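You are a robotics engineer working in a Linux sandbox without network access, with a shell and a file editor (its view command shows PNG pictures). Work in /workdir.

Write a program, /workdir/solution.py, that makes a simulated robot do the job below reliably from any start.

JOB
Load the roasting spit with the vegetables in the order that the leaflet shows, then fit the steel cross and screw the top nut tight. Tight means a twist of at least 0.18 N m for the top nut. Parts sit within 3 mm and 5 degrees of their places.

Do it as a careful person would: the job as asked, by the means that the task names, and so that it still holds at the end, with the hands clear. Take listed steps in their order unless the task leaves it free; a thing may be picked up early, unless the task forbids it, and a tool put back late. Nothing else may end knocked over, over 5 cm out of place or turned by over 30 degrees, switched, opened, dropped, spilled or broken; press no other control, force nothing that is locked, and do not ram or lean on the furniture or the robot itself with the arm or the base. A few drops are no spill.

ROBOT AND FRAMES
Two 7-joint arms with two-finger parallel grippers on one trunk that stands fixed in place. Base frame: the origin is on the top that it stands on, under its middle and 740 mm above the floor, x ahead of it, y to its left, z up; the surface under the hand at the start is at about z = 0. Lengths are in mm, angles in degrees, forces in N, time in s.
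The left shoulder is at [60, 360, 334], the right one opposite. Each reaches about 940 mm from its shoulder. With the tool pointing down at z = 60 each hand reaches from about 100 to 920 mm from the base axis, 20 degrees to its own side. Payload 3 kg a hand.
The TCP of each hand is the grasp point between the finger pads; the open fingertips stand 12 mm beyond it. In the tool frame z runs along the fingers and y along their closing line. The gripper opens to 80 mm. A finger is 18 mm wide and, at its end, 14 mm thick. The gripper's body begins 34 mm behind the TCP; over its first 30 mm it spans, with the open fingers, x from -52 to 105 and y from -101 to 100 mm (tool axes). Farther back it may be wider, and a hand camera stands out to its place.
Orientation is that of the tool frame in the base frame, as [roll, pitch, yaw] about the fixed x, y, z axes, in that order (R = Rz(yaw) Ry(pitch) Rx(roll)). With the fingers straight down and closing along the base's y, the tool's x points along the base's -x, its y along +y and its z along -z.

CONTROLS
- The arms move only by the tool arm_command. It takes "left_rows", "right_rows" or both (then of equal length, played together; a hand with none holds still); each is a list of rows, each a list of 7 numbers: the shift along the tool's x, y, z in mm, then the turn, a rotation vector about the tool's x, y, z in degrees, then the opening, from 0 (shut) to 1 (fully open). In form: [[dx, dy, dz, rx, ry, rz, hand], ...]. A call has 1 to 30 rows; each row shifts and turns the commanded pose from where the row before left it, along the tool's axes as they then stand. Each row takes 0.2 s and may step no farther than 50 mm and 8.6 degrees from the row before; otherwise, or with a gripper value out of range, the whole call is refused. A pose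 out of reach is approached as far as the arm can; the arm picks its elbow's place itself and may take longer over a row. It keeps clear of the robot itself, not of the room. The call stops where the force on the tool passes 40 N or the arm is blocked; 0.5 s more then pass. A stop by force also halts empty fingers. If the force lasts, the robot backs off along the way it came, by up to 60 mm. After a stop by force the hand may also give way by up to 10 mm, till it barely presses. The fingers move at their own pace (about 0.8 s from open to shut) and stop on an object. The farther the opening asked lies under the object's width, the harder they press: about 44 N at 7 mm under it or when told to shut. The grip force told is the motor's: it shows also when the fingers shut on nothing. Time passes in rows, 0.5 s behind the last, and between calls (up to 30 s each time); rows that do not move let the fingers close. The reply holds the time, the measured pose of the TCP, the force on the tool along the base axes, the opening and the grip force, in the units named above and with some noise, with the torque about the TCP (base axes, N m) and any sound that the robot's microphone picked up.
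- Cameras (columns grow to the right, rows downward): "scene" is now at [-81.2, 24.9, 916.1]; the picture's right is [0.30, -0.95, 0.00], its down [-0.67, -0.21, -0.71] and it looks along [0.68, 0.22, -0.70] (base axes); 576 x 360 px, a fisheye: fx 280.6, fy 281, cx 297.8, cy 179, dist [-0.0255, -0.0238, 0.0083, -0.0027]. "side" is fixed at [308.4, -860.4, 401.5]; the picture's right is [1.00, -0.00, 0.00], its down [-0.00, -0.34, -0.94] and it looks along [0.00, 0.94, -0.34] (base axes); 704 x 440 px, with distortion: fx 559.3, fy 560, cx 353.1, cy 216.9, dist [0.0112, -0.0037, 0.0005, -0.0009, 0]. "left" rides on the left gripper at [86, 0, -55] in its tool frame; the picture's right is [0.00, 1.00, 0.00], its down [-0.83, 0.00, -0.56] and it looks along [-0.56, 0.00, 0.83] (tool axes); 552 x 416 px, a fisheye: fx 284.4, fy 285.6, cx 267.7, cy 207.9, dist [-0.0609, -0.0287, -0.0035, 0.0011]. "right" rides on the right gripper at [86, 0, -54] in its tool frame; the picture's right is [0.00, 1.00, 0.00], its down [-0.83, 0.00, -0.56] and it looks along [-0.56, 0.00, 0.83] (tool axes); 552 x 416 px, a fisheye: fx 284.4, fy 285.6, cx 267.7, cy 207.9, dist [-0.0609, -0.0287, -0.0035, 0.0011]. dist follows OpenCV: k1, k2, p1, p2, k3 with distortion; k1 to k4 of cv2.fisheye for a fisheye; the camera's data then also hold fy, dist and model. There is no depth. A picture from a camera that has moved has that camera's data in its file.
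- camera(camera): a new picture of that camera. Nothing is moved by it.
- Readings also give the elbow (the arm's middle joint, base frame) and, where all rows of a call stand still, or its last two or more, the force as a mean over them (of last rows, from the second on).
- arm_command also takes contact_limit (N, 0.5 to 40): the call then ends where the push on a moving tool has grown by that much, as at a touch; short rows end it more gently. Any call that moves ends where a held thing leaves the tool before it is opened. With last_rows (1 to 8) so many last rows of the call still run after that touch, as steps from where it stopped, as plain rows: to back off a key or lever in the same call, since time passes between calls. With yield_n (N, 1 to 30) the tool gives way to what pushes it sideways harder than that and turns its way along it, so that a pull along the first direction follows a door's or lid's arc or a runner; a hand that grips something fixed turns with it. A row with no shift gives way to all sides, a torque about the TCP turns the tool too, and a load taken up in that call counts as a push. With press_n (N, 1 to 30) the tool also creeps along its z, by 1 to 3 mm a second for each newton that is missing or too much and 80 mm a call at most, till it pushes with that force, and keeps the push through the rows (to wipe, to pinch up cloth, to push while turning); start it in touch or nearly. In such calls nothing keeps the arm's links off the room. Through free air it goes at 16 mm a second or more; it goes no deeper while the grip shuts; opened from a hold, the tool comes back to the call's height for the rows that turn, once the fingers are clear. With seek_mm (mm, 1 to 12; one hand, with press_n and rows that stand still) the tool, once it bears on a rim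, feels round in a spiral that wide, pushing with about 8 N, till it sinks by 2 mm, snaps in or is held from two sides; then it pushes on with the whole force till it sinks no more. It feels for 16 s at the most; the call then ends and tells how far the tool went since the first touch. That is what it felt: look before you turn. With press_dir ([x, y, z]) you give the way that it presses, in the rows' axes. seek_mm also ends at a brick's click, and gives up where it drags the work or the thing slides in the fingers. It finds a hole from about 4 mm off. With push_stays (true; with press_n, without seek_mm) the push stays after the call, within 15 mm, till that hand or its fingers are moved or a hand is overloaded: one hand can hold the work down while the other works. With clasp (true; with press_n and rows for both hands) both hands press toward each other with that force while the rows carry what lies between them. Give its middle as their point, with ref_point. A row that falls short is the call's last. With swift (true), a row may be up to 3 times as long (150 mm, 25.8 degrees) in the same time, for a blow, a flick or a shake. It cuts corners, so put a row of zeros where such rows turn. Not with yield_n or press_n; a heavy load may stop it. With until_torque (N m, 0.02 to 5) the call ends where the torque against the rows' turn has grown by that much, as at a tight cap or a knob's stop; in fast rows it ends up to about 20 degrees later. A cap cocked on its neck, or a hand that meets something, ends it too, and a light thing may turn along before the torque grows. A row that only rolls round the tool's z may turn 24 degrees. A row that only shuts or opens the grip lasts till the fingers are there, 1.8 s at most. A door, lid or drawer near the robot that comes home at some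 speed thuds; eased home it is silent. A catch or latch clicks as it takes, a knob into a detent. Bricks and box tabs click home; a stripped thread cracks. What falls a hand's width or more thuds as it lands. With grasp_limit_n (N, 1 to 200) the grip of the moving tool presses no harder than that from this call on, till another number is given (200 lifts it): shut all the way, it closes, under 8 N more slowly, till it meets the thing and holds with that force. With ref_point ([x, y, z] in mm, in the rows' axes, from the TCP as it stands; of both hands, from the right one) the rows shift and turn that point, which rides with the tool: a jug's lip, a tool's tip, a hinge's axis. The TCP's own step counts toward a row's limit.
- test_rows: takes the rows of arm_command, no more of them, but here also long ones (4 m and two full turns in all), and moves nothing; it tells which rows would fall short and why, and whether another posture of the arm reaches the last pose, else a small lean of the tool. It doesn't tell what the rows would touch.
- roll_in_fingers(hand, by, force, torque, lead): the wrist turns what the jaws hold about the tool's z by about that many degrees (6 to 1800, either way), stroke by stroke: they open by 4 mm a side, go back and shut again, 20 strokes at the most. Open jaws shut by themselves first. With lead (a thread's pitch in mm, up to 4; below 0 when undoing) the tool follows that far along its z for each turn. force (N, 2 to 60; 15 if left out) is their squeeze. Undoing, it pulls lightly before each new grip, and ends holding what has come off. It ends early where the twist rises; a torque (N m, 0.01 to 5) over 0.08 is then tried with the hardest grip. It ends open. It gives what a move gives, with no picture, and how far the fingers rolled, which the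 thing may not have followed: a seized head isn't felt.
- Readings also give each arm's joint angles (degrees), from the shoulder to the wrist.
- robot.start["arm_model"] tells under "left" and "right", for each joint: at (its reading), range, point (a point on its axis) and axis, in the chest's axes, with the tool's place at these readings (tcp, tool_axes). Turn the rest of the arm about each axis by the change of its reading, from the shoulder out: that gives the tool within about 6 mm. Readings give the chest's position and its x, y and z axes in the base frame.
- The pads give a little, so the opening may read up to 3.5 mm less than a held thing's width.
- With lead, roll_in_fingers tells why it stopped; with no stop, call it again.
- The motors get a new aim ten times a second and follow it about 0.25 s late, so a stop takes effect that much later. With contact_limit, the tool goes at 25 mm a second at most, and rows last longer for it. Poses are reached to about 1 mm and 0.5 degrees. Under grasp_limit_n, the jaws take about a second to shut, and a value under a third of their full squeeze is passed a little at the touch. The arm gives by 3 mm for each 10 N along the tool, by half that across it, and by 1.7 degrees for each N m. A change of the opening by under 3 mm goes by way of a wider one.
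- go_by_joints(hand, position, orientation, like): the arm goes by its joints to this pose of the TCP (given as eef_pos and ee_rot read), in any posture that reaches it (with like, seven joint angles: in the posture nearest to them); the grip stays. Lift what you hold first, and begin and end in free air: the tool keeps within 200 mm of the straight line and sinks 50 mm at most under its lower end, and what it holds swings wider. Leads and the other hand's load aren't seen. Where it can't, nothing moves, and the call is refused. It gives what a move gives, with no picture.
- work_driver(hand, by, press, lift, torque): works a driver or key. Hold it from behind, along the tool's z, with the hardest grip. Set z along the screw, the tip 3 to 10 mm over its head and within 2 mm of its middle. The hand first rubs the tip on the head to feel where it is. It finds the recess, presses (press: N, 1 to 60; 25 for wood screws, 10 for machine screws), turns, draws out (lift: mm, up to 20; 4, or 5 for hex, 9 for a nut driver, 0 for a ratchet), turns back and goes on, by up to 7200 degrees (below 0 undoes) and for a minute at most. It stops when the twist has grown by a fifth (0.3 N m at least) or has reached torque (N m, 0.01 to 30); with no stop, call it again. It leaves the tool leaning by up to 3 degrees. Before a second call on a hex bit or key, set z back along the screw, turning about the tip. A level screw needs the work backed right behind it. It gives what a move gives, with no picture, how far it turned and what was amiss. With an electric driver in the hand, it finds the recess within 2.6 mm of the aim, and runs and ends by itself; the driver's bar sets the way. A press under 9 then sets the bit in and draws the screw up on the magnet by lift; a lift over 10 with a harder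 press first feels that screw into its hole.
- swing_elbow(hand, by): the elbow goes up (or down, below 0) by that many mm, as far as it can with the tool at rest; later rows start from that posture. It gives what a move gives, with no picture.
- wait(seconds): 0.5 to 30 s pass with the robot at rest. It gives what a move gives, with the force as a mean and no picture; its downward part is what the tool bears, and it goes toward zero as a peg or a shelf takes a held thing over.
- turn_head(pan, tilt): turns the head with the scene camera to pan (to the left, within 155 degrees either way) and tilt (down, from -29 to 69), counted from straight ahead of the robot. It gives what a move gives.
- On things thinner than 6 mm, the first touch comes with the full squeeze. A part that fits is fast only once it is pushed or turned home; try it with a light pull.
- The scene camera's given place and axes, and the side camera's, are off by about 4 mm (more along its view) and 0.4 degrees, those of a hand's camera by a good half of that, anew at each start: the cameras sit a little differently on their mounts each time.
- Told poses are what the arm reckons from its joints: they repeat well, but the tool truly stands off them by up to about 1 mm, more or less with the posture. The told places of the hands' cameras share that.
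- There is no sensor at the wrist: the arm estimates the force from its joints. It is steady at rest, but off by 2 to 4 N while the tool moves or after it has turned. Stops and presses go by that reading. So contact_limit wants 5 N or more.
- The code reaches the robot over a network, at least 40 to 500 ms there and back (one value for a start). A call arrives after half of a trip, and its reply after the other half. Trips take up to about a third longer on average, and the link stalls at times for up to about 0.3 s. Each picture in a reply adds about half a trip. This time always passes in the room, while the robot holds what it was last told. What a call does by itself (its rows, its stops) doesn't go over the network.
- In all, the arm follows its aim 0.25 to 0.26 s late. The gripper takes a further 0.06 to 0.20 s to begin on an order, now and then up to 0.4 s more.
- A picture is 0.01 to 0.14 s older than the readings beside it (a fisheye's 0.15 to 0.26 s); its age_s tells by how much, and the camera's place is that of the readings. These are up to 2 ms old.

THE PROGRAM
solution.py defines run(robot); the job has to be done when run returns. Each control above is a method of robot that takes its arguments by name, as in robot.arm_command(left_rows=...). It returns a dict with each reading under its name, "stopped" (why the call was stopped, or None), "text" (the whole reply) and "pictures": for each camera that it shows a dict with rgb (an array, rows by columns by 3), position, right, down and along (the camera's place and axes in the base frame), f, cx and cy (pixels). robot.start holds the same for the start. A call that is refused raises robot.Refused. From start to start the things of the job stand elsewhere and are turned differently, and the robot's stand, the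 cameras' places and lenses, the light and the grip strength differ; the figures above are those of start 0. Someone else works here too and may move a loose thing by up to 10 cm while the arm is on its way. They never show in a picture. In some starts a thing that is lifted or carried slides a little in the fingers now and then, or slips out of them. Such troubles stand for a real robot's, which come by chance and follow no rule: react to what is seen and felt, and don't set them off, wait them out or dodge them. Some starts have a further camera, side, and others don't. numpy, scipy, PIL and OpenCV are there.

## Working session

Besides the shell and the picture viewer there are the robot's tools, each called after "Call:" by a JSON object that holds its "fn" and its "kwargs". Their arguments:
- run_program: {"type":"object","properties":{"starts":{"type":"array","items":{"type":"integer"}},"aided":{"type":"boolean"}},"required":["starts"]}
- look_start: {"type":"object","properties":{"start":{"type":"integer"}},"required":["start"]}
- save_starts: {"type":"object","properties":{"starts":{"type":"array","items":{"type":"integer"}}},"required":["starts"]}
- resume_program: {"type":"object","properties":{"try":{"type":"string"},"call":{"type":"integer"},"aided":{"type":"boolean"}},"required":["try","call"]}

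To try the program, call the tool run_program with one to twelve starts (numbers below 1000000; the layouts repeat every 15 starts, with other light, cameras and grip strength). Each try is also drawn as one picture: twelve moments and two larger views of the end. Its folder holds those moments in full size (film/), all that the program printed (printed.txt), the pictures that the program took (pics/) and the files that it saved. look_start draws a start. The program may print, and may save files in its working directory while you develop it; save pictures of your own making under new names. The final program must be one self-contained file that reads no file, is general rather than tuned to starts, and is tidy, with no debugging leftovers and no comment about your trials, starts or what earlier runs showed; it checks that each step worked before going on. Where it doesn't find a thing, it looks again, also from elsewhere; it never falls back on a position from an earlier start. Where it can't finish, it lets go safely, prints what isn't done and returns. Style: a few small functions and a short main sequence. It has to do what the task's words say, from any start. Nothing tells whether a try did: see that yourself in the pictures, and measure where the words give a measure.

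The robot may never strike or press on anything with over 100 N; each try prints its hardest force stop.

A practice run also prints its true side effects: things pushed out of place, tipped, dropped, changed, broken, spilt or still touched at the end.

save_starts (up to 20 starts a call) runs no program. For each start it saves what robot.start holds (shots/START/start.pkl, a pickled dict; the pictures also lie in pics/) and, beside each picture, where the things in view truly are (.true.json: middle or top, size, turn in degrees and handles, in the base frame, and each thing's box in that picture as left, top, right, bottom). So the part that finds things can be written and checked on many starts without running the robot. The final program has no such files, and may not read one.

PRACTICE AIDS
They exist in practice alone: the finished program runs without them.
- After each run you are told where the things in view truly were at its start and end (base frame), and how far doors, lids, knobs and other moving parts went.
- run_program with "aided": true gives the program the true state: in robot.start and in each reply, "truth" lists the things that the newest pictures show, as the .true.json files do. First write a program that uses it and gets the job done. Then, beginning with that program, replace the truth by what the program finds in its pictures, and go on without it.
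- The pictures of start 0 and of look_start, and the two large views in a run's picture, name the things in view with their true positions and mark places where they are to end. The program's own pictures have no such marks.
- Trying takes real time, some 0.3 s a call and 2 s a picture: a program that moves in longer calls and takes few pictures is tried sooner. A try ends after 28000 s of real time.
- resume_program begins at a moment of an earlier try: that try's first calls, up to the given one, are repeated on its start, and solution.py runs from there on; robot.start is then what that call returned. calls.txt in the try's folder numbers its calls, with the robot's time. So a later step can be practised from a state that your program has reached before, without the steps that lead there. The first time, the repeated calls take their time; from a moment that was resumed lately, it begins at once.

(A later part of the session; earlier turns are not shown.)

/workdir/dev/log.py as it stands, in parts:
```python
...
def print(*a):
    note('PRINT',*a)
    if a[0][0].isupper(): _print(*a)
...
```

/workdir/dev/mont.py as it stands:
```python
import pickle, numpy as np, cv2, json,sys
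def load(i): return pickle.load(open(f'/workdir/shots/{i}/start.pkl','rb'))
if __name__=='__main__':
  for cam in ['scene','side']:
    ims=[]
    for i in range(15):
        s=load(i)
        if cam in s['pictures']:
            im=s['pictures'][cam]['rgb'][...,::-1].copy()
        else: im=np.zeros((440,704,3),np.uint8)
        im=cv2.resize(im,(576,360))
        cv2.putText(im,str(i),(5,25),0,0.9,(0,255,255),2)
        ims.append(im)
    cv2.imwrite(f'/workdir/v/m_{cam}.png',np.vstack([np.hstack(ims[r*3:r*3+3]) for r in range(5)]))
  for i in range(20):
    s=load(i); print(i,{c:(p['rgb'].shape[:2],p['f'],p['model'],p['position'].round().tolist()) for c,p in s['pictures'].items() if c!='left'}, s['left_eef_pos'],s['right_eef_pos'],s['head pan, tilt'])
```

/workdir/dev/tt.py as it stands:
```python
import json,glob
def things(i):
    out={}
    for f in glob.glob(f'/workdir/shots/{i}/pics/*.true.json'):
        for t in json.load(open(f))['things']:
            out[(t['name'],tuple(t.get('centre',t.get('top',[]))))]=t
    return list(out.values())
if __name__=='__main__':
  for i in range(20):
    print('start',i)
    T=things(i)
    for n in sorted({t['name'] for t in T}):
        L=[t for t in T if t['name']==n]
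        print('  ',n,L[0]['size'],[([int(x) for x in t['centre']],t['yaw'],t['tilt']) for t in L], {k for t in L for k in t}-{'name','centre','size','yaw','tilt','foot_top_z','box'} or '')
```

```bash
cd /workdir && cat src/a_vision.py
```

```text
"""Load the roasting spit as its leaflet shows, fit the steel cross and tighten the top nut.

A pose is [x, y, z, yaw, tilt, roll] in mm and degrees: of a thing's middle, or of a hand's TCP.
A hand with all angles at 0 points down, its camera looking along +x; a tilt below 0 brings the camera on top.
"""
import contextlib
import copy
import itertools
from dataclasses import dataclass, replace

import cv2
import numpy as np
from scipy.optimize import linear_sum_assignment
from scipy.spatial import KDTree
from scipy.spatial.transform import Rotation

X, Y, Z, YAW, TILT, ROLL = range(6)
SAFE = 225  # a TCP at this height clears everything on the table
PLAY = 18   # the fingers open this much wider than a thing


# ---------------------------------------------------------------- geometry and shapes

def pose(*values):
    return np.r_[values + (0.0,) * 6][:6]


def axes(p):
    return Rotation.from_euler('ZYX', p[..., 3:6] * [1, -1, 1], degrees=True).as_matrix()


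def placed(points, p):
    """Points of a thing at one pose, or at each of several."""
    return np.asarray(points, float) @ np.swapaxes(axes(p), -1, -2) + p[..., None, :3]


def pose_of(position, matrix):
    yaw, tilt, roll = np.arctan2(matrix[[1, 2, 2], [0, 0, 1]], [matrix[0, 0], np.hypot(*matrix[:2, 0]), matrix[2, 2]])
    return np.r_[position, np.degrees([yaw, tilt, roll])]


def joined(frame, p):
    """A pose given in a frame, as seen from outside that frame."""
    return pose_of(placed([p[:3]], frame)[0], axes(frame) @ axes(p))


def inverse(p):
    return pose_of(-p[:3] @ axes(p), axes(p).T)


def raised(p, by):
    return p + pose(0, 0, by)


def apart(p, q):
    """Level distance."""
    return np.linalg.norm(p[..., :2] - q[..., :2], axis=-1)


def tipped(p):
    return axes(p)[2, 2] < 0.95


def polar(radius, angle):
    return radius * np.array([np.cos(np.radians(angle)), np.sin(np.radians(angle))])


def round_body(*profile, at=(0, 0)):
    """Points of a body of revolution whose profile is given as (radius, z) pairs."""
    return np.array([[*(at + polar(r, a)), z] for r, z in profile for a in range(0, 360, 6)])


def rod(radius, bottom, top, *ends, at=(0, 0)):
    return round_body(*[(radius, z) for z in np.linspace(bottom, top, 8)], *ends, at=at)


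def block(length, width, height):
    """Points on the two level faces of a block."""
    steps = np.linspace(-0.5, 0.5, 31)
    return np.array([[x * length, y * width, z * height] for z in (-0.5, 0.5) for x in steps for y in steps])


@dataclass(eq=False)
class Shape:
    name: str
    width: float        # where the fingers take it
    height: float
    colour: tuple       # lowest and highest hue, saturation and brightness
    pieces: list        # convex clouds of points whose outlines show as edges
    least: float        # the share of the outline that must show
    period: float = 0   # the turn after which it looks the same again; 0 if round
    pinch: float = 0    # how far above its middle the fingers take it

    @property
    def radius(self):
        return apart(np.concatenate(self.pieces), pose()).max()


def vegetable(name, width, flat, height, colour):
    profile = [(np.sqrt(width ** 2 - (width ** 2 - flat ** 2) * t * t) / 2, t * height / 2) for t in np.linspace(-1, 1, 13)]
    return Shape(name, width, height, colour, [round_body(*profile), round_body(profile[-1]), round_body((4.8, height / 2))], 0.45)


DARK = (-90, 0, 0), (270, 1, 0.45)
BLACK = (-90, 0, 0), (270, 0.4, 0.45)
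ANY = (-90, 0, 0), (270, 1, 9)
SOCKETS = [polar(58, a) for a in (45, 135, 225, 315)]   # far left, near left, near right, far right
PAN_FLOOR, SOCKET_TOP, SKEWER_TOP, POST_TOP = 12, 38.2, 162, 176
POST = rod(4, 40, POST_TOP - 3, (2.5, POST_TOP))
PAN = Shape('pan', 198, 0, ANY, [round_body((98.7, 27))] + [round_body((11.1, SOCKET_TOP), at=s) for s in SOCKETS], 0.25, 90)
LEAFLET = Shape('leaflet', 428, 0, ANY, [block(302, 428, 0)], 0.4)
EASEL = replace(LEAFLET, pieces=[block(334, 460, 20)])      # the leaflet with a margin round it
BOARD = Shape('board', 222, 8, ((85, 0.25, 0.05), (145, 1, 9)), [block(296, 222, 8)], 0.35, 180)
RACK = Shape('rack', 60, 34, ((20, 0.35, 0.1), (40, 1, 9)), [block(219.5, 59.7, 34)], 0.5, 180)
SLEEVE = Shape('sleeve', 18, 135, DARK, [rod(9, -67.5, 67.5)], 0.55, pinch=55.5)
SKEWER = Shape('skewer', 6, 150, ANY, [rod(3, -71, 71, (1, -75), (1, 75))], 0.25, pinch=55)
POTATO = vegetable('potato', 40, 25.2, 38, ((30, 0.3, 0.1), (65, 1, 9)))
CARROT = vegetable('carrot', 31.6, 31.4, 28, ((5, 0.45, 0.1), (36, 1, 9)))
ONION = vegetable('onion', 40, 23.4, 34, ((-60, 0.18, 0.05), (3, 1, 9)))
CROSS = Shape('cross', 28, 19, ANY, [round_body((14, 9.5)), round_body((4.4, 9.5))]
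              + [round_body((r, -2.5), at=s) for s in SOCKETS for r in (11, 3.6)]
              + [placed(block(96, 12, 0), pose(0, 0, -3.5, a)) for a in (45, 135)], 0.42, 90, pinch=4.5)
NUT = Shape('nut', 33, 22, BLACK, [round_body((10, -11), (16.5, -5), (16.5, 11))], 0.7, pinch=4)
PADS = Shape('pads', 0, 0, ANY, [placed(block(17, 9.8, 14.8), pose(1.2, y, -2.4)) for y in (45.3, -45.3)], 0.4)     # of an open hand
RODS, VEGETABLES = (SLEEVE, SKEWER), (POTATO, CARROT, ONION)


def fallen_rod(shape, p):
    return shape in RODS and tipped(p)


# ---------------------------------------------------------------- seeing

class Picture:
    """A white-balanced fisheye picture with the strength and direction of its edges."""

    def __init__(self, data):
        self.position = np.array(data['position'], float)
        self.axes = Rotation.from_matrix(np.transpose([data['right'], data['down'], data['along']])).as_matrix()
        self.focal, self.centre = np.array([data['f'], data['fy']]), np.array([data['cx'], data['cy']])
        self.lens = [*data['dist'][::-1], 1]
        rgb = cv2.GaussianBlur(np.float32(data['rgb']), (0, 0), 0.8)
        grey = rgb.min(axis=2)
        self.rgb = rgb = rgb / np.median(rgb[grey >= np.percentile(grey, 85)], axis=0)
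        self.hsv = cv2.cvtColor(rgb + 0.03, cv2.COLOR_RGB2HSV)
        self.hsv[..., 0] = (self.hsv[..., 0] + 90) % 360 - 90
        down, right = np.gradient(rgb, axis=(0, 1))
        edges = ((right + 1j * down) ** 2).sum(axis=2)
        self.edges, self.noise = np.dstack([edges.real, edges.imag]), 10 * np.median(abs(edges))
        grain = sum(e / (abs(e) + self.noise) for e in (edges, cv2.GaussianBlur(self.edges, (0, 0), 1) @ [1, 1j])) / 2
        self.grain = np.pad(grain[1:-1, 1:-1], 1)

    def moved(self, position, camera_axes):
        other = copy.copy(self)
        other.position, other.axes = position, camera_axes
        return other

    def within(self, frame):
        """The same picture with its camera's place given in another frame."""
        return self.moved(placed([self.position], inverse(frame))[0], axes(frame).T @ self.axes)

    def corrected(self, error):
        """The same picture with its camera shifted and turned along its own axes."""
        return self.moved(self.position + self.axes @ error[:3], self.axes @ axes(error)) if error.any() else self

    def project(self, points):
        """Pixels of points, as complex numbers: column + 1j * row."""
        x, y, z = np.moveaxis(np.float32((points - self.position) @ self.axes), -1, 0)
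        off_axis = np.hypot(x, y) + 1e-6
        angle = np.minimum(np.arctan2(off_axis, z), 1.3)
        scale = angle * np.polyval(self.lens, angle ** 2) / off_axis
        return x * scale * self.focal[0] + self.centre[0] + 1j * (y * scale * self.focal[1] + self.centre[1])

    def shows(self, points):
        """Whether the points lie in the part of a hand camera's picture that the fingers leave clear."""
        pixels = self.project(points)
        off_centre = (pixels - complex(*self.centre)) / self.focal[0]
        return np.all((pixels.imag > 0) & (off_centre.imag < 0.26) & (abs(off_centre) < 0.85))

    def facing(self, shape, p):
        """The pieces of a shape that show, and how much they tell: a vegetable shows one cut face at most."""
        if shape not in VEGETABLES:
            return shape.pieces, 1
        eye = (self.position - p[:3]) @ axes(p)
        if abs(eye[Z]) - shape.height / 2 < 0.25 * np.linalg.norm(eye):
            return shape.pieces[:1], 0.8
        return [piece * np.sign(eye[Z]) for piece in shape.pieces], 1

    def outline(self, shape, p):
        """Points along the outlines of a shape and a step further along each, in the shape's own axes."""
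        points, further = [], []
        for piece in self.facing(shape, p)[0]:
            pixels = self.project(placed(piece, p))
            hull = cv2.convexHull(np.float32(np.c_[pixels.real, pixels.imag]), returnPoints=False).ravel()
            hull = np.r_[hull, hull[0]]
            run = np.r_[0, np.cumsum(abs(np.diff(pixels[hull])))]
            stations = np.linspace(0, run[-1], int(4 * run[-1] ** 0.5) + 1, endpoint=False)
            for out, step in (points, 0), (further, 0.3):
                out.append(np.transpose([np.interp(stations + step, run, c) for c in piece[hull].T]))
        return np.array([np.concatenate(points), np.concatenate(further)])

    def trace(self, outline, p):
        """Pixels and normals of an outline."""
        pixels, further = (self.project(placed(points, p)) for points in outline)
        return pixels, 1j * np.exp(1j * np.angle(further - pixels))

    def follows(self, outline, poses, probes):
        """How well the edges follow an outline at each pose: 1 fully, 0 by chance."""
        pixels, normals = self.trace(outline[:, ::outline.shape[1] // probes + 1], poses)
        return (lookup(self.grain, pixels) * normals.conj() ** 2).real.sum(axis=1) / max(pixels.shape[1], 1)

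    def match(self, shape, poses, probes=120):
        """How well the shape shows at each pose."""
        cells = np.rint((poses - np.median(poses, axis=0)) / [150, 150, 150, 30, 30, 30]) @ 40.0 ** np.arange(6)
        scores = np.zeros(len(poses))
        for cell in cells == np.unique(cells)[:, None]:
            usual = poses[cell].mean(axis=0)
            scores[cell] = self.follows(self.outline(shape, usual), poses[cell], probes) * self.facing(shape, usual)[1]
        return scores

    def without(self, clouds, screens):
        """The same picture without the outlines of some clouds of points, and blank where the screens show."""
        shape = replace(PAN, pieces=clouds)
        pixels, normals = self.trace(self.outline(shape, pose()), pose())
        rows, columns = np.indices(self.grain.shape)
        distance, nearest = KDTree(np.c_[pixels.real, pixels.imag]).query(np.dstack([columns, rows]))
        keep = np.uint8((distance > 5) | (abs(np.angle(self.grain / normals[nearest] ** 2)) > 0.8))
        for screen in map(self.project, screens):
            cv2.fillConvexPoly(keep, cv2.convexHull(np.int32(np.c_[screen.real, screen.imag])), 0)
        other = copy.copy(self)
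        other.grain = self.grain * keep
        return other

    def nearest_edges(self, pixels, normals, span):
        """The strongest edge within span pixels along each normal, and its weight."""
        steps = np.arange(-span, span + 0.05, 0.1)
        probes = pixels[:, None] + normals[:, None] * steps
        edges = cv2.remap(self.edges, np.float32(probes.real), np.float32(probes.imag), cv2.INTER_CUBIC)
        strength = np.maximum((edges @ [1, 1j] * normals[:, None].conj() ** 2).real, 0)
        best, peak = steps[strength.argmax(axis=1)], strength.max(axis=1)
        return pixels + normals * best, peak / (peak + self.noise) * (abs(best) < span - 0.05)

    def coloured(self, shape, points):
        """The share of the shape's colour round each point."""
        return lookup(cv2.blur(cv2.inRange(self.hsv, *shape.colour) / 255, (7, 7)), self.project(points))

    def filled(self, shape, p):
        """Whether the shape's colour fills most of its outline."""
        inner = np.multiply.outer([0.4, 0.6, 0.8], self.outline(shape, p)[0])
        return self.coloured(shape, placed(inner, p)).mean() > 0.5


def lookup(image, pixels):
    rows, columns = image.shape[:2]
    return image[np.clip(np.rint(pixels.imag), 0, rows - 1).astype(int), np.clip(np.rint(pixels.real), 0, columns - 1).astype(int)]


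def around(p, *ranges):
    """A grid of poses round p; each range is (coordinate, reach, step)."""
    offsets = [np.zeros(1)] * 6
    for coordinate, reach, step in ranges:
        offsets[coordinate] = step * np.arange(-(reach // step), reach // step + 1)
    return p + np.stack(np.meshgrid(*offsets, indexing='ij'), axis=-1).reshape(-1, 6)


def alongside(p, *ranges):
    """Like around, but the shifts turn with the yaw of each pose."""
    poses = around(pose(0, 0, *p[2:]), *ranges)
    spots = complex(*p[:2]) + poses[:, :2] @ [1, 1j] * np.exp(1j * np.radians(poses[:, YAW]))
    return np.c_[spots.real, spots.imag, poses[:, 2:]]


def refine(pictures, shape, p, free, spans=(4, 2.5, 1.5)):
    """Fit the free coordinates of a pose to the edges; gives the pose and the share of the outline that fits.

    Six more coordinates behind the pose stand for an error in the camera's mount."""
    select = np.eye(len(p))[list(free)]
    for span in spans:
        seen = []
        for picture in pictures:
            outline = picture.outline(shape, p)
            pixels, normals = picture.corrected(p[6:]).trace(outline, p)
            seen.append((picture, outline[0], normals, *picture.nearest_edges(pixels, normals, span)))
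        weights = np.concatenate([s[-1] for s in seen])
        distances = np.concatenate([np.linalg.norm(placed(s[1], p) - s[0].position, axis=1) for s in seen])

        def misfit(change):
            trial = p + change @ select
            return np.concatenate([((picture.corrected(trial[6:]).project(placed(points, trial)) - edges) / normals).real
                                   for picture, points, normals, edges, _ in seen])

        change = robust_fit(misfit, weights, len(select))
        quality = np.mean(weights * (abs(misfit(change)) < np.maximum(1, 200 / distances)))
        p = p + change @ select
    return p, quality * np.mean([picture.facing(shape, p)[1] for picture in pictures])


def calibrated(pictures, shape, p, hand):
    """The pose of a shape followed by the camera's error: the finger pads in the last picture tell its shift, the shape its turn."""
    p = np.r_[p, pose()]
    for span in 12, 8, 5, 3, 2, 1.5, 1.5:
        p[6:] = refine([pictures[-1].within(hand)], PADS, np.r_[pose(), p[6:]], (6, 7, 8), [span])[0][6:]
        p = refine(pictures, shape, p, (X, Y, YAW, 9, 10, 11), [span])[0]
    return p


def robust_fit(misfit, weights, size):
    """The small change that brings most of the misfits to zero."""
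    start, change = misfit(np.zeros(size)), np.zeros(size)
    slopes = np.transpose([(misfit(step) - start) / 0.1 for step in 0.1 * np.eye(size)])
    for scale in np.geomspace(3, 0.4, 12):
        trust = weights / (1 + ((start + slopes @ change) / scale) ** 2)
        change = -np.linalg.solve(slopes.T * trust @ slopes + 0.1 * np.eye(size), slopes.T * trust @ start)
    return change


def fits(pictures, shape, poses, free, most=1):
    """Refine those of the poses at which the shape shows best; gives pairs of pose and quality."""
    def match(some, probes=120):
        return np.mean([picture.match(shape, some, probes) for picture in pictures], axis=0)

    if len(poses) > 30000:
        poses = poses[np.argsort(match(poses, 16))[-10000:]]
    scores, found = match(poses) if len(poses) else [0], []
    while np.max(scores) > 0.15 and len(found) < most + 3:
        best = poses[scores.argmax()]
        p, quality = refine(pictures, shape, best, free)
        note(*(['R',shape.name,len(pictures),best,round(scores.max(),2)] if fallen_rod(shape, best) else ['      fit', shape.name, len(pictures), p, round(quality, 2), pictures[0].filled(shape, p)] if quality > 0.3 else []))
        found.append((best, scores.max()) if fallen_rod(shape, best) else (p, quality))
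        scores[apart(poses, best) < (50 if fallen_rod(shape, best) else 10 + shape.width / 2)] = 0
    return found


def find(pictures, shape, *guesses, most=1):
    """The poses at which the shape shows well enough, the best first.

    Each guess is some poses and their free coordinates; the likeliest guess comes first."""
    ranked = [(0.06 * rank - quality, *p) for rank, guess in enumerate(guesses) for p, quality in fits(pictures, shape, *guess, most)
              if quality > (0.24 + 0.2 / len(pictures) if fallen_rod(shape, p) else shape.least)
              and any(picture.filled(shape, p) for picture in pictures)]
    found = []
    for p in np.reshape(sorted(ranked), (-1, 7))[:, 1:]:
        if all(apart(p, other) > 25 for other in found):
            found.append(p)
    return found[:most]
```

```bash
cd /workdir && cat dev/state.py dev/cover.py dev/cov.sh dev/log.py dev/inject.py dev/plan_rods.py; ls dev/*.pkl; ls | head -50
```

```text
from fake import *
import pickle; from fake import _print
SH={s.name:s for s in [*STOCK,EASEL]}
def restore(run):
    st=pickle.load(open('/workdir/dev/states_%s.pkl'%run,'rb'))[-1]; f=Fake(int(run.split('start')[1])%15); c=Cook(f); T=c.table; T.pan,T.walls=st['pan'],st['walls']
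    T.loose=[Thing(SH[n],p,l) for n,p,l in st['loose']]; parts=leaflet(); T.fitted=parts[:st['fitted']]
    return c,T,parts[st['fitted']],T.loose[st['thing']]
def explain(c,T,part,thing):
    good,other=c.ways(part); clouds=T.obstacles(but=thing); opening=thing.shape.width+PLAY
    for hand,held in good+other:
        for p,skew in approaches(thing,held):
            p=hand.unwound(p)
            if abs(p[ROLL])<8 and abs(p[TILT]+11)<45:
                rooms=[min(hand.room(q,cl[cl[:,Z]>1],opening).min() for q in (raised(p,5),hover(p))) for cl in clouds]; k=np.argmin(rooms)
                _print(hand.side,'good' if any(h is hand and x is held for h,x in good) else '    ',held[[0,2,4]],p,'reach',hand.reaches(p),'twist %d'%hand.twist(p),'wrist',hand.wrist(p)-hand.shoulder,'room %.0f'%rooms[k],clouds[k].mean(0))
if __name__=='__main__':
    c,T,part,t=restore(sys.argv[1]); _print(T.pan,t.pose,[(x.shape.name,x.pose) for x in T.loose if x.lost or x.shape in RODS]); explain(c,T,part,t)
from fake import *
import collections
def setup(i,k):
    f=Fake(i); c=Cook(f); T=c.table; T.pan=f.pan; T.pan[YAW]=(T.pan[YAW]+45)%90-45; T.walls=730,T.pan[Y]+555,T.pan[Y]-700
    T.loose=f.T+[Thing(EASEL,pose(610,T.pan[Y]+40,127,0,55))]; parts=leaflet()
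    for p in parts[:k]: T.loose.remove(T.all(p.shape)[0]); T.fitted.append(p)
    return c,T,parts[k]
def plan(c,T,part,t):
    good,other=c.ways(part)
    if any(c.grasps(good,[t])): return 'direct'
    for hand,_,held,g in c.grasps(other,[t]):
        c.hand=hand; hand.held=held; hand.pose=g; p=t.pose; t.pose=raised(p,300)
        ok=any(True for _ in c.rests(part)); t.pose=p
        return 'relay' if ok else 'norest'
    return 'none'
if __name__=='__main__':
    i,k,n=map(int,sys.argv[1:4]); c,T,part=setup(i,k); t=T.all(part.shape)[0]; rng=np.random.default_rng(0); C=collections.Counter(); t0=time.time()
    im=np.full((700,1300,3),255,np.uint8); P=lambda q:(int(600+T.pan[Y]-q[1]),int(760-q[0]))
    for q in np.concatenate(T.obstacles(t)): cv2.circle(im,P(q),1,(120,120,120),-1)
    while sum(C.values())<n:
        t.pose=pose(rng.uniform(100,720),T.pan[Y]+(rng.uniform(-600,150) if part.shape in RODS else rng.uniform(-150,560)),0,rng.uniform(0,360),0,90); L=T.level(t.points()); t.pose[Z]=L.max()+part.shape.width/2
        O=np.concatenate(T.obstacles(t)); O=O[O[:,Z]>8.5]
        if np.ptp(L)>0 or KDTree(O[:,:2]).query(t.points()[:,:2])[0].min()<6: continue
        r=plan(c,T,part,t); C[r]+=1
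        cv2.line(im,*[P(q) for q in placed([[0,0,s*part.shape.height/2] for s in(1,-1)],t.pose)],dict(direct=(0,160,0),relay=(255,0,0),norest=(255,0,255),none=(0,0,255))[r],3 if part.shape in RODS else 8)
    print(C,time.time()-t0); cv2.imwrite(f'/tmp/cov{k}.png',cv2.resize(im,None,fx=.5,fy=.5,interpolation=cv2.INTER_AREA))
export OMP_NUM_THREADS=1; (python cover.py $1 $2 $4 & python cover.py $1 $3 $4; wait); python -c "
import cv2,numpy as np; cv2.imwrite('/workdir/v/a.png',np.hstack([cv2.imread(f'/tmp/cov{k}.png') for k in ($2,$3)]))"


# ---- development log
import pickle as _pk, time as _tm
np.set_printoptions(precision=1, suppress=True, linewidth=200)
_out=[]
_print=print
def note(*a):
    if not a: return
    if not _out: _out.append(open('log.txt','w'))
    _print(*a,file=_out[0],flush=True)
def print(*a):
    note('PRINT',*a)
    if a[0][0].isupper(): _print(*a)
class _Robot:
    def __init__(s,r): s.r=r; s.start=r.start; s.Refused=r.Refused; s.n=0; s.log=[]; s.t=_tm.time(); s.truth={}
    def __getattr__(s,name):
        def call(**kw):
            r=getattr(s.r,name)(**kw); s.n+=1
            s.log.append((s.n,name,kw,{k:v for k,v in r.items() if k!='pictures'}))
            h=kw.get('hand') or ('left' if 'left_rows' in kw else 'right')
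            ex=[l for l in r['text'].split('\n') if not any(w in l.split(':')[0] for w in('clock','eef_pos','ee_rot','_force','mean force','_moment','_width','joint angles','_elbow','chest','head pan','allow a turn'))]
            o={k:v for k,v in kw.items() if 'rows' not in k}
            if h+'_eef_pos' in r: note('   #%d %.0fs/%.0f %s %s'%(s.n,r['clock'],_tm.time()-s.t,name[:4],h[0]),o or '',r[h+'_eef_pos'],r[h+'_ee_rot'],'F',r[h+'_force'],'Mz',r[h+'_moment'][2],'w',r[h+'_gripper_width'],r[h+'_grasp_force'],'q',[round(q) for q in r[h+'_joint angles']],*ex)
            else: note('   #%d %s'%(s.n,name),o or h,*(ex if name!='camera' else []))
            return r
        return call
_look=Hand.look
def _logged_look(self):
    p=_look(self); self.robot.log.append((self.robot.n,'look',self.side,dict(position=p.position,axes=p.axes,hand=self.measured(),error=self.camera_error,width=self.reading('gripper_width')))); return p
Hand.look=_logged_look
_run=run
def run(robot):
    r=_Robot(robot)
    try: _run(r)
    finally: _pk.dump(r.log,open('log.pkl','wb'))


# ---- development: drops on purpose
_plan={}; _rng=[]; _rows=Hand.rows; _try_move=Hand.try_move
def _dropping_move(self,*way,**o):
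    if not _rng:
        _rng.append(np.random.default_rng(SEED+int(self.robot.start['pictures']['scene']['rgb'].sum()))); r=_rng[0]
        for k in PLAN(r): _plan.setdefault(int(k),[]).append(r.choice(['lift','go','go']))
    k=len(self.table.fitted)
    if self.load and _plan.get(k) and (way[-1][Z]-self.pose[Z]>100 if _plan[k][-1]=='lift' else apart(way[-1],self.pose)>60):
        _plan[k].pop(); note('INJECT',k,self.pose)
        def rows(path):
            d=_rows(self,path); r=list(d.values())[0]
            for row in r[int(_rng[0].uniform(.1,.7)*(len(r)-1)):]: row[6]=(self.load.shape.width+8)/80
            del self.rows; return d
        self.rows=rows
    return _try_move(self,*way,**o)
Hand.try_move=_dropping_move
SEED=1
_fit=Cook.fit
def _go_on(self,part):
    try: _fit(self,part)
    except Stuck as e:
        print('FAILED',e); self.table.fitted.append(part); self.table.loose.remove((self.table.missing(part.shape)+self.table.all(part.shape))[0])
Cook.fit=_go_on
PLAN=lambda r:[0,*r.choice([1,2,3,4],2,replace=False)][r.integers(2):]
_leaflet=leaflet
leaflet=lambda:_leaflet()[:5]
dev/rodset.pkl
dev/states_027_start73.pkl
dev/states_027_start78.pkl
dev/states_027_start82.pkl
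__pycache__
dev
mk.sh
old
pics
runs
shots
solution.py
src
start0
v
```

```bash
cd /workdir && ls runs | tail -14 && grep -n "PRINT\|PICK sleeve\|inspected" runs/027_start78/log.txt | head -30 && awk '/slipped/{f=1} f' runs/027_start78/log.txt | grep -v "fit \|^R " | cut -c1-260 | sed -n 20,75p
```

```text
026_start8
026_start9
027_start72
027_start73
027_start74
027_start75
027_start76
027_start77
027_start78
027_start79
027_start80
027_start81
027_start82
027_start83
108:PICK sleeve right [ 415.4 -355.6  101.5  -80.8    1.2    0.9] [ 414.3 -354.4  162.   -50.8    1.5    0.1] [  0.    0.  -60.5   0.    0.    0. ]
127:PRINT sleeve: it slipped out of the fingers
172:inspected [ 226.  -452.1    9.    44.     0.    88.5] False 4
174:PICK sleeve right [ 226.  -452.1    9.    44.     0.    88.5] [ 266.  -493.5   15.   134.    24.5    0. ] [ 49.9   0.  -29.3   0.   64.    0. ]
180:PRINT sleeve: the right arm stopped short
199:inspected [ 226.  -452.1    9.    44.     0.    88.5] True 0
204:PRINT sleeve: the right arm stopped short
210:PRINT sleeve: the right arm stopped short
215:PRINT sleeve: the right arm stopped short
220:PRINT sleeve: the right arm stopped short
226:PRINT Stopped: the right arm stopped short. Not fitted: sleeve, skewer, skewer, skewer, skewer, onion, potato, onion, potato, carrot, carrot, carrot, carrot, potato, onion, potato, onion, cross, nut
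   #91 176s/283 arm_ r  [20.9, -513.7, 264.8] [179.7, -50.0, 15.7] F [0.4, 1.3, -1.6] Mz -0.38 w 18.0 0.0 q [-111, -45, -26, 169, 12, 93, 37]
   #92 camera {'camera': 'right'}
   #93 test_rows right every row is in reach
   #94 179s/288 arm_ r  [99.4, -566.2, 265.2] [-179.7, -50.0, 40.5] F [0.8, 2.0, -1.4] Mz -0.34 w 18.0 0.1 q [-89, -32, -16, 162, 21, 90, 32]
   #95 181s/290 arm_ r  [98.5, -566.8, 185.0] [-179.7, -50.0, 40.4] F [0.9, 1.8, -1.8] Mz -0.39 w 18.0 0.0 q [-86, -18, -18, 165, 23, 76, 23]
   #96 camera {'camera': 'right'}
inspected [ 226.  -452.1    9.    44.     0.    88.5] False 4
   #97 test_rows right every row is in reach
PICK sleeve right [ 226.  -452.1    9.    44.     0.    88.5] [ 266.  -493.5   15.   134.    24.5    0. ] [ 49.9   0.  -29.3   0.   64.    0. ]
   #98 192s/316 arm_ r  [98.7, -566.7, 265.1] [-179.8, -49.9, 40.4] F [1.3, 2.2, -1.8] Mz -0.38 w 36.0 0.0 q [-89, -31, -16, 162, 21, 90, 32]
   #99 194s/319 arm_ r  [218.9, -557.2, 264.2] [-179.6, -49.9, 40.4] F [0.6, 1.0, -1.0] Mz -0.33 w 36.0 0.2 q [-78, -34, -4, 166, 39, 82, 41]
   #100 196s/320 arm_ r  [342.1, -478.8, 264.5] [-179.7, -49.9, 40.5] F [-0.6, 1.9, -1.1] Mz -0.48 w 36.0 0.0 q [-60, -41, 13, 171, 65, 71, 53]
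   #101 198s/323 arm_ r  [427.2, -324.8, 265.1] [-179.8, -49.9, 40.4] F [1.0, 1.3, -1.9] Mz -0.2 w 36.0 0.0 q [-38, -45, 38, 171, 96, 55, 68]
   #102 202s/327 arm_ r  [436.7, -278.2, 263.8] [-179.3, -50.1, -47.0] F [0.6, 0.6, -1.2] Mz -0.31 w 36.0 0.0 q [-63, -41, 94, 136, 164, -33, 95] right hand out of reach, approached as far as the arm can: row 12 (row 12: joint 5, 6 at its end (1 is at the shou
PRINT sleeve: the right arm stopped short
   #103 203s/329 arm_ r  [436.9, -278.8, 265.6] [-179.2, -50.0, -46.9] F [0.0, 0.7, -1.6] Mz -0.42 w 36.0 0.1 q [-63, -41, 93, 136, 164, -33, 94]
   #104 test_rows right right hand would fall short: row 2, 3, 4 (row 2: joint 5, 6 at its end (1 is at the shoulder); short by 71.0 mm and 36.0 degrees; another posture of the arm reaches the last pose)
   #105 test_rows right right hand would fall short: row 2, 3, 4, 5, 6 (row 2: joint 5, 6 at its end (1 is at the shoulder); short by 32.0 mm and 41.0 degrees; another posture of the arm reaches the last pose)
   #106 test_rows right right hand would fall short: row 2, 3, 4 (row 2: joint 5, 6 at its end (1 is at the shoulder); short by 57.0 mm and 36.0 degrees; another posture of the arm reaches the last pose)
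   #107 test_rows right right hand would fall short: row 2, 3, 4 (row 2: joint 5, 6 at its end (1 is at the shoulder); short by 86.0 mm and 31.0 degrees; another posture of the arm reaches the last pose)
   #108 test_rows right right hand would fall short: row 2, 3, 4 (row 2: joint 5, 6 at its end (1 is at the shoulder); short by 96.0 mm and 38.0 degrees; another posture of the arm reaches the last pose)
   #109 test_rows right right hand would fall short: row 2, 3, 4, 5, 6, 7, 8 (row 2: joint 5, 6 at its end (1 is at the shoulder); short by 58.0 mm and 42.0 degrees; another posture of the arm reaches the last pose)
   #110 test_rows right right hand would fall short: row 2, 3, 4, 5, 6 (row 2: joint 5, 6 at its end (1 is at the shoulder); short by 67.0 mm and 41.0 degrees; another posture of the arm reaches the last pose)
   #111 test_rows right right hand would fall short: row 2, 3, 4 (row 2: joint 5, 6 at its end (1 is at the shoulder); short by 100.0 mm and 31.0 degrees; another posture of the arm reaches the last pose)
   #112 test_rows right right hand would fall short: row 2, 3, 4 (row 2: joint 5, 6 at its end (1 is at the shoulder); short by 94.0 mm and 38.0 degrees; another posture of the arm reaches the last pose)
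   #113 test_rows right right hand would fall short: row 2, 3, 4, 5, 6, 7, 8 (row 2: joint 5, 6 at its end (1 is at the shoulder); short by 59.0 mm and 42.0 degrees; another posture of the arm reaches the last pose)
   #114 test_rows right right hand would fall short: row 2, 3, 4, 5, 6 (row 2: joint 5, 6 at its end (1 is at the shoulder); short by 68.0 mm and 41.0 degrees; another posture of the arm reaches the last pose)
   #115 test_rows right right hand would fall short: row 2, 3, 4, 5, 6, 7, 8, 9 (row 2: joint 5, 6 at its end (1 is at the shoulder); short by 89.0 mm and 38.0 degrees; another posture of the arm reaches the last pose)
   #116 test_rows right right hand would fall short: row 2, 3, 4, 5, 6, 7 (row 2: joint 5, 6 at its end (1 is at the shoulder); short by 101.0 mm and 36.0 degrees; another posture of the arm reaches the last pose)
   #117 test_rows right right hand would fall short: row 2, 3, 4, 5, 6 (row 2: joint 5, 6 at its end (1 is at the shoulder); short by 37.0 mm and 36.0 degrees; another posture of the arm reaches the last pose)
   #118 test_rows right right hand would fall short: row 2, 3, 4 (row 2: joint 5, 6 at its end (1 is at the shoulder); short by 104.0 mm and 26.0 degrees; another posture of the arm reaches the last pose)
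   #119 test_rows right right hand would fall short: row 2, 3, 4, 5, 6 (row 2: joint 5, 6 at its end (1 is at the shoulder); short by 36.0 mm and 36.0 degrees; another posture of the arm reaches the last pose)
   #120 test_rows right right hand would fall short: row 2, 3, 4 (row 2: joint 5, 6 at its end (1 is at the shoulder); short by 101.0 mm and 26.0 degrees; another posture of the arm reaches the last pose)
inspected [ 226.  -452.1    9.    44.     0.    88.5] True 0
   #121 test_rows right right hand would fall short: row 2, 3, 4 (row 2: joint 5, 6 at its end (1 is at the shoulder); short by 100.0 mm and 44.0 degrees; another posture of the arm reaches the last pose)
   #122 test_rows right right hand would fall short: row 2, 3, 4, 5, 6 (row 2: joint 5, 6 at its end (1 is at the shoulder); short by 54.0 mm and 41.0 degrees; another posture of the arm reaches the last pose)
   #123 test_rows right right hand would fall short: row 2, 3, 4, 5, 6 (row 2: joint 5, 6 at its end (1 is at the shoulder); short by 50.0 mm and 41.0 degrees; another posture of the arm reaches the last pose)
   #124 214s/347 arm_ r  [437.2, -279.7, 265.5] [-179.2, -50.0, -46.9] F [0.8, 1.6, -1.6] Mz -0.47 w 36.0 0.1 q [-63, -41, 93, 136, 164, -33, 94] right hand out of reach, approached as far as the arm can: row 1 (row 1: joint 5, 6 at its end (1 is at the should
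PRINT sleeve: the right arm stopped short
   #125 test_rows right right hand would fall short: row 2, 3, 4, 5, 6, 7 (row 2: joint 5, 6 at its end (1 is at the shoulder); short by 46.0 mm and 36.0 degrees; another posture of the arm reaches the last pose)
   #126 test_rows right right hand would fall short: row 2, 3, 4, 5, 6 (row 2: joint 5, 6 at its end (1 is at the shoulder); short by 61.0 mm and 44.0 degrees; another posture of the arm reaches the last pose)
   #127 test_rows right right hand would fall short: row 2, 3, 4, 5, 6 (row 2: joint 5, 6 at its end (1 is at the shoulder); short by 54.0 mm and 41.0 degrees; another posture of the arm reaches the last pose)
   #128 test_rows right right hand would fall short: row 2, 3, 4, 5, 6 (row 2: joint 5, 6 at its end (1 is at the shoulder); short by 50.0 mm and 41.0 degrees; another posture of the arm reaches the last pose)
   #129 218s/353 arm_ r  [437.3, -280.8, 266.7] [-179.2, -50.0, -46.9] F [1.2, 1.4, -1.8] Mz -0.45 w 36.0 0.1 q [-63, -40, 93, 136, 164, -33, 94] right hand out of reach, approached as far as the arm can: row 1 (row 1: joint 5, 6 at its end (1 is at the should
PRINT sleeve: the right arm stopped short
   #130 test_rows right right hand would fall short: row 2, 3, 4, 5, 6 (row 2: joint 5, 6 at its end (1 is at the shoulder); short by 35.0 mm and 6.0 degrees; another posture of the arm reaches the last pose)
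   #131 test_rows right right hand would fall short: row 2, 3, 4, 5, 6 (row 2: joint 5, 6 at its end (1 is at the shoulder); short by 53.0 mm and 41.0 degrees; another posture of the arm reaches the last pose)
   #132 test_rows right right hand would fall short: row 2, 3, 4, 5, 6 (row 2: joint 5, 6 at its end (1 is at the shoulder); short by 49.0 mm and 41.0 degrees; another posture of the arm reaches the last pose)
   #133 220s/357 arm_ r  [437.8, -281.7, 267.6] [-178.8, -49.6, -47.8] F [1.0, 1.8, -2.0] Mz -0.47 w 36.0 0.0 q [-63, -40, 93, 136, 164, -33, 94] right hand out of reach, approached as far as the arm can: row 1 (row 1: joint 5, 6 at its end (1 is at the should
PRINT sleeve: the right arm stopped short
   #134 test_rows right right hand would fall short: row 2, 3, 4, 5 (row 2: joint 5, 6 at its end (1 is at the shoulder); short by 48.0 mm and 37.0 degrees; another posture of the arm reaches the last pose)
   #135 test_rows right right hand would fall short: row 2, 3, 4, 5, 6 (row 2: joint 5, 6 at its end (1 is at the shoulder); short by 53.0 mm and 41.0 degrees; another posture of the arm reaches the last pose)
   #136 test_rows right right hand would fall short: row 2, 3, 4, 5, 6 (row 2: joint 5, 6 at its end (1 is at the shoulder); short by 49.0 mm and 41.0 degrees; another posture of the arm reaches the last pose)
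   #137 223s/360 arm_ r  [437.7, -282.8, 267.7] [-178.8, -49.6, -47.8] F [0.4, 1.2, -2.0] Mz -0.38 w 36.0 0.1 q [-63, -40, 92, 136, 164, -33, 94] right hand out of reach, approached as far as the arm can: row 1 (row 1: joint 5, 6 at its end (1 is at the should
PRINT sleeve: the right arm stopped short
   #138 test_rows right right hand would fall short: row 2, 3, 4, 5, 6, 7 (row 2: joint 5, 6 at its end (1 is at the shoulder); short by 52.0 mm and 41.0 degrees; another posture of the arm reaches the last pose)
```

```bash
cd /workdir && cat dev/fake.py; ls dev; python - <<'E'
import pickle
s=pickle.load(open('/workdir/shots/0/start.pkl','rb'))
print(s['arm_model']['right'])
E
```

```text
import sys,os,time; sys.path.insert(0,'/workdir/dev'); os.makedirs('/tmp/fk/%d'%os.getpid(),exist_ok=True); os.chdir('/tmp/fk/%d'%os.getpid())
from mont import load as load_start
from tt import things
exec(compile(open('/workdir/solution.py').read(),'/workdir/solution.py','exec'))
EX={0:((424,-297,80),(250,-200,10),(233,-335)),1:((398,-317,83),(204,-228,33),(239,-348)),11:((425,-259,93),(202,-217,12),(292,-404)),13:((424,-297,76),(212,-208,-24),(320,-338)),14:((402,-306,93),(261,-260,9),(160,-260)),2:((419,-268,80),(167,-229,2),(264,-321)),3:((398,-254,99),(194,-211,-25),(221,-337)),4:((425,-176,89),(183,-227,25),(241,-338)),5:((434,-299,93),(293,-205,-1),(364,-325)),6:((411,-273,76),(141,-92,4),(205,-296)),7:((430,20,93),(249,47,-8),(252,-73)),8:((411,28,74),(225,71,-21),(196,-72)),9:((401,-86,86),(210,-35,26),(172,-145))}
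COL=dict(pads=(30,30,30),pan=(30,40,70),board=(70,150,70),rack=(170,110,50),sleeve=(30,28,26),skewer=(130,130,130),potato=(190,150,60),carrot=(230,120,20),onion=(110,20,60),cross=(150,150,150),nut=(30,30,30))
class Fake:
    class Refused(Exception): pass
    def __init__(s,i):
        s.start=load_start(i); T=things(i); s.st={k:v for k,v in s.start.items() if k.startswith(('left','right'))}; s.clock=0
        g=lambda n:[np.array(t['centre']) for t in T if n in t['name']]
        pan=[t for t in T if 'pan' in t['name']][0]; s.pan=pose(*pan['centre'][:2],0,pan['yaw']+90)
        on=np.array(sorted(g('onion'),key=lambda p:p[1])); d=(on[-1]-on[0]); yaw=np.degrees(np.arctan2(d[1],d[0])); back=np.r_[polar(74,yaw+90),0]
        s.T=[Thing(BOARD,pose(*(on.mean(0)+back)[:2],4,yaw))]
        for k,sh in enumerate((ONION,CARROT,POTATO)):
            for o in on:
                p=o+k*back; c=[x for x in g(sh.name) if apart(x,p)<30]; s.T.append(Thing(sh,pose(*(c[0] if c else p)[:2],8+sh.height/2)))
        r,c,n=EX.get(i,EX[0]); r=pose(r[0],r[1],17,r[2]+180)
        s.T+=[Thing(RACK,r),Thing(CROSS,pose(*c[:2],9.5,c[2])),Thing(NUT,pose(*n,10)),Thing(SLEEVE,joined(r,pose(82,0,84.5)))]+[Thing(SKEWER,joined(r,pose(x,0,64,0,1,1))) for x in(-85,-45,-5,35)]
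        s.held={}; s.lifts=0; s.hook=lambda s,h:None
    def tool(s,h): return Rotation.from_euler('xyz',s.st[h+'_ee_rot'],degrees=True).as_matrix()
    def hp(s,h): return pose_of(s.st[h+'_eef_pos'],s.tool(h)@Hand.DOWN)
    def rep(s,text='',stopped=None): return dict(s.st,text=text,stopped=stopped,clock=s.clock)
    def turn_head(s,**k): return s.rep()
    wait=go_by_joints=turn_head
    def test_rows(s,**k):
        assert all(len(v)<=30 for v in k.values()); return dict(text='')
    def roll_in_fingers(s,hand,**k):
        t,_=s.held.pop(hand); t.pose[Z]=176; s.st[hand+'_gripper_width']=41; return s.rep('stopped: the twist at the wrist rose to the torque asked for')
    def arm_command(s,**k):
        h='left' if 'left_rows' in k else 'right'; rows=np.array(k[h+'_rows']); assert len(rows)<=30
        for r in rows:
            assert np.linalg.norm(r[:3])<=50 and np.linalg.norm(r[3:6])<=8.6 and 0<=r[6]<=1
            R=s.tool(h); s.st[h+'_eef_pos']=(s.st[h+'_eef_pos']+R@r[:3]).round(2).tolist(); s.st[h+'_ee_rot']=(Rotation.from_matrix(R)*Rotation.from_rotvec(r[3:6],degrees=True)).as_euler('xyz',degrees=True).round(2).tolist(); s.clock+=.2
            p=s.hp(h)
            if r[6]==0 and h not in s.held and s.st[h+'_gripper_width']>0:
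                for t in s.T:
                    l=joined(inverse(t.pose),p)
                    if t.shape not in(BOARD,RACK) and np.hypot(*l[:2])<12 and abs(l[Z])<t.shape.height/2+5: s.held[h]=(t,joined(inverse(p),t.pose)); s.lifts+=1
            if h in s.held and r[6]>0:
                t=s.held.pop(h)[0]
                if apart(t.pose,s.pan)<90: t.pose[Z]=t.shape.height/2+(12 if t.shape in RACK_SLOTS else max([38.2]+[o.pose[Z]+o.shape.height/2 for o in s.T if o is not t and o.shape is not SKEWER and apart(o.pose,t.pose)<5]))
                elif abs(axes(t.pose)[2,2])>.9: t.pose=pose(*t.pose[:4])
            s.st[h+'_gripper_width']=s.held[h][0].shape.width-1 if h in s.held else r[6]*80
            if h in s.held:
                s.held[h][0].pose=joined(p,s.held[h][1])
                if s.hook(s,h): s.st[h+'_gripper_width']=0; return s.rep(stopped='the thing left the tool')
        s.clock+=.5; return s.rep()
    def camera(s,camera):
        d=dict(s.start['pictures'][camera])
        if camera=='scene': A=axes(pose(0,0,0,10,24))@np.array([[0,-1,0],[-1,0,0],[0,0,-1.]]); d['position']=np.array([-20,0,900.])
        else:
            A=s.tool(camera)@np.array([[0,1,0],[-.83,0,-.56],[-.56,0,.83]]).T; d['position']=placed([Hand.CAMERA],s.hp(camera))[0]
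        d['right'],d['down'],d['along']=A.T; pic=Picture(d); im=np.full(d['rgb'].shape,215,np.uint8); polys=[]
        for t in s.T+[Thing(replace(PAN,pieces=PAN.pieces+[POST]),s.pan)]+([Thing(PADS,s.hp(camera))] if camera!='scene' and s.st[camera+'_gripper_width']>79 else []):
            for j,pc in enumerate(pic.facing(t.shape,t.pose)[0]):
                w=placed(pc,t.pose); px=pic.project(w); c=np.array(COL[t.shape.name])*(1 if j==0 else 1.3 if j%2 else .6)
                if ((w-pic.position)@pic.axes[:,2]).min()<5: continue
                if t.shape.name=='pan' and j: c=(170,170,170)
                polys.append(((t.pose[Z]+t.shape.height/2 if t.shape in VEGETABLES else w[:,2].max())+j*.01,cv2.convexHull(np.int32(np.c_[px.real,px.imag]*16*3+16)),c))
        im=im.repeat(3,0).repeat(3,1)
        for _,p,c in sorted(polys,key=lambda x:x[0]): cv2.fillConvexPoly(im,p,[float(x) for x in c],8,4)
        d['rgb']=np.uint8(np.clip(cv2.resize(im,None,fx=1/3,fy=1/3,interpolation=cv2.INTER_AREA)+np.random.randn(*d['rgb'].shape)*3,0,255)); return dict(pictures={camera:d},text='')
def slipper(when):
    rng=np.random.default_rng(int(os.environ.get('SEED',0)))
    def hook(s,h):
        t=s.held[h][0]
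        if s.lifts in when and t.pose[Z]>(130 if t.shape in RODS else 60):
            s.held.pop(h); p=pose(*(t.pose[:2]+(np.array([-110,0]) if t.shape in RODS else polar(25,rng.uniform(0,360)))),t.shape.width/2+(0 if t.shape in RODS else 8),rng.uniform(-30,30) if t.shape in RODS else rng.uniform(0,360),0,52 if t.shape is ONION and rng.random()<.5 else 90)
            t.pose=p; _print('   drop',t.shape.name,p); return True
    return hook
if __name__=='__main__':
    for i in map(int,sys.argv[1:]):
        f=Fake(i); t=time.time(); _out.clear()
        if os.environ.get('SLIP'): f.hook=slipper(eval(os.environ['SLIP']+','))
        try: run(f)
        finally: os.rename('log.txt',f'../log{i}.txt')
        _print('layout',i,'clock %.0f'%f.clock,'lifts',f.lifts,'cpu %.0f'%(time.time()-t))
a_vision_old.py
ba1.py
ba2.py
c0.npy
calset.py
cam.py
closeup.py
cov.sh
cover.py
drops.py
e1.py
e10.py
e11.py
e2.py
e3.py
e4.py
e40.py
e41.py
e5.py
e6.py
e7.py
e8.py
e9.py
ed.py
elb.py
elb2.py
ends.py
fake.py
gbj.py
hd.py
held.py
inject.py
kin.py
leaf2.py
lg.py
lg.sh
lib0.py
lib1.py
log.py
mont.py
nutset.py
o1.py
o2.py
o3.py
ov.sh
picks.py
pics.py
pics2.py
plan_cross.py
plan_rods.py
plan_top.py
probe_nut.py
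pv.py
replay.py
resume_nut.py
rod.py
rodins.py
rodset.pkl
rodset.py
seats.py
seatsk.py
seg.py
show.py
shown.py
skset.py
slides.py
sm.py
state.py
states_027_start73.pkl
states_027_start78.pkl
states_027_start82.pkl
t1.py
t10.py
t11.py
t12.py
t13.py
t14.py
t15.py
t16.py
t17.py
t18.py
t19.py
t2.py
t20.py
t21.py
t22.py
t23.py
t24.py
t25.py
t26.py
t27.py
t28.py
t3.py
t30.py
t31.py
t32.py
t33.py
t34.py
t35.py
t36.py
t37.py
t38.py
t4.py
t5.py
t6.py
t7.py
t8.py
t9.py
track.py
tt.py
vis.py
walls.py
walls2.py
why.sh
{'at': [36.45, 20.12, 4.65, 97.49, -1.8, 62.43, 41.63], 'range': [[-164.0, 164.0], [-99.0, 99.0], [-164.0, 164.0], [6.0, 174.0], [-164.0, 164.0], [-33.0, 179.0], [-209.0, 119.0]], 'point': [[60.0, -360.0, 0.0], [60.0, -360.0, 0.0], [147.4, -295.4, 296.8], [205.5, -244.2, 268.5], [490.2, 5.6, 164.1], [490.2, 5.6, 164.1], [555.9, 64.1, 57.1]], 'axis': [[0.0, 0.0, 1.0], [-0.5942, 0.8043, 0.0], [0.2766, 0.2043, 0.939], [-0.6535, 0.7564, 0.0279], [0.6625, 0.5894, -0.4623], [-0.6646, 0.7472, 0.0001], [0.0004, 0.0005, -1.0]], 'slides': [False, False, False, False, False, False, False], 'tcp': [556.0, 64.2, -42.9], 'tool_axes': [[-1.0, -0.0004, -0.0004], [-0.0004, 1.0, 0.0005], [0.0004, 0.0005, -1.0]]}
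```

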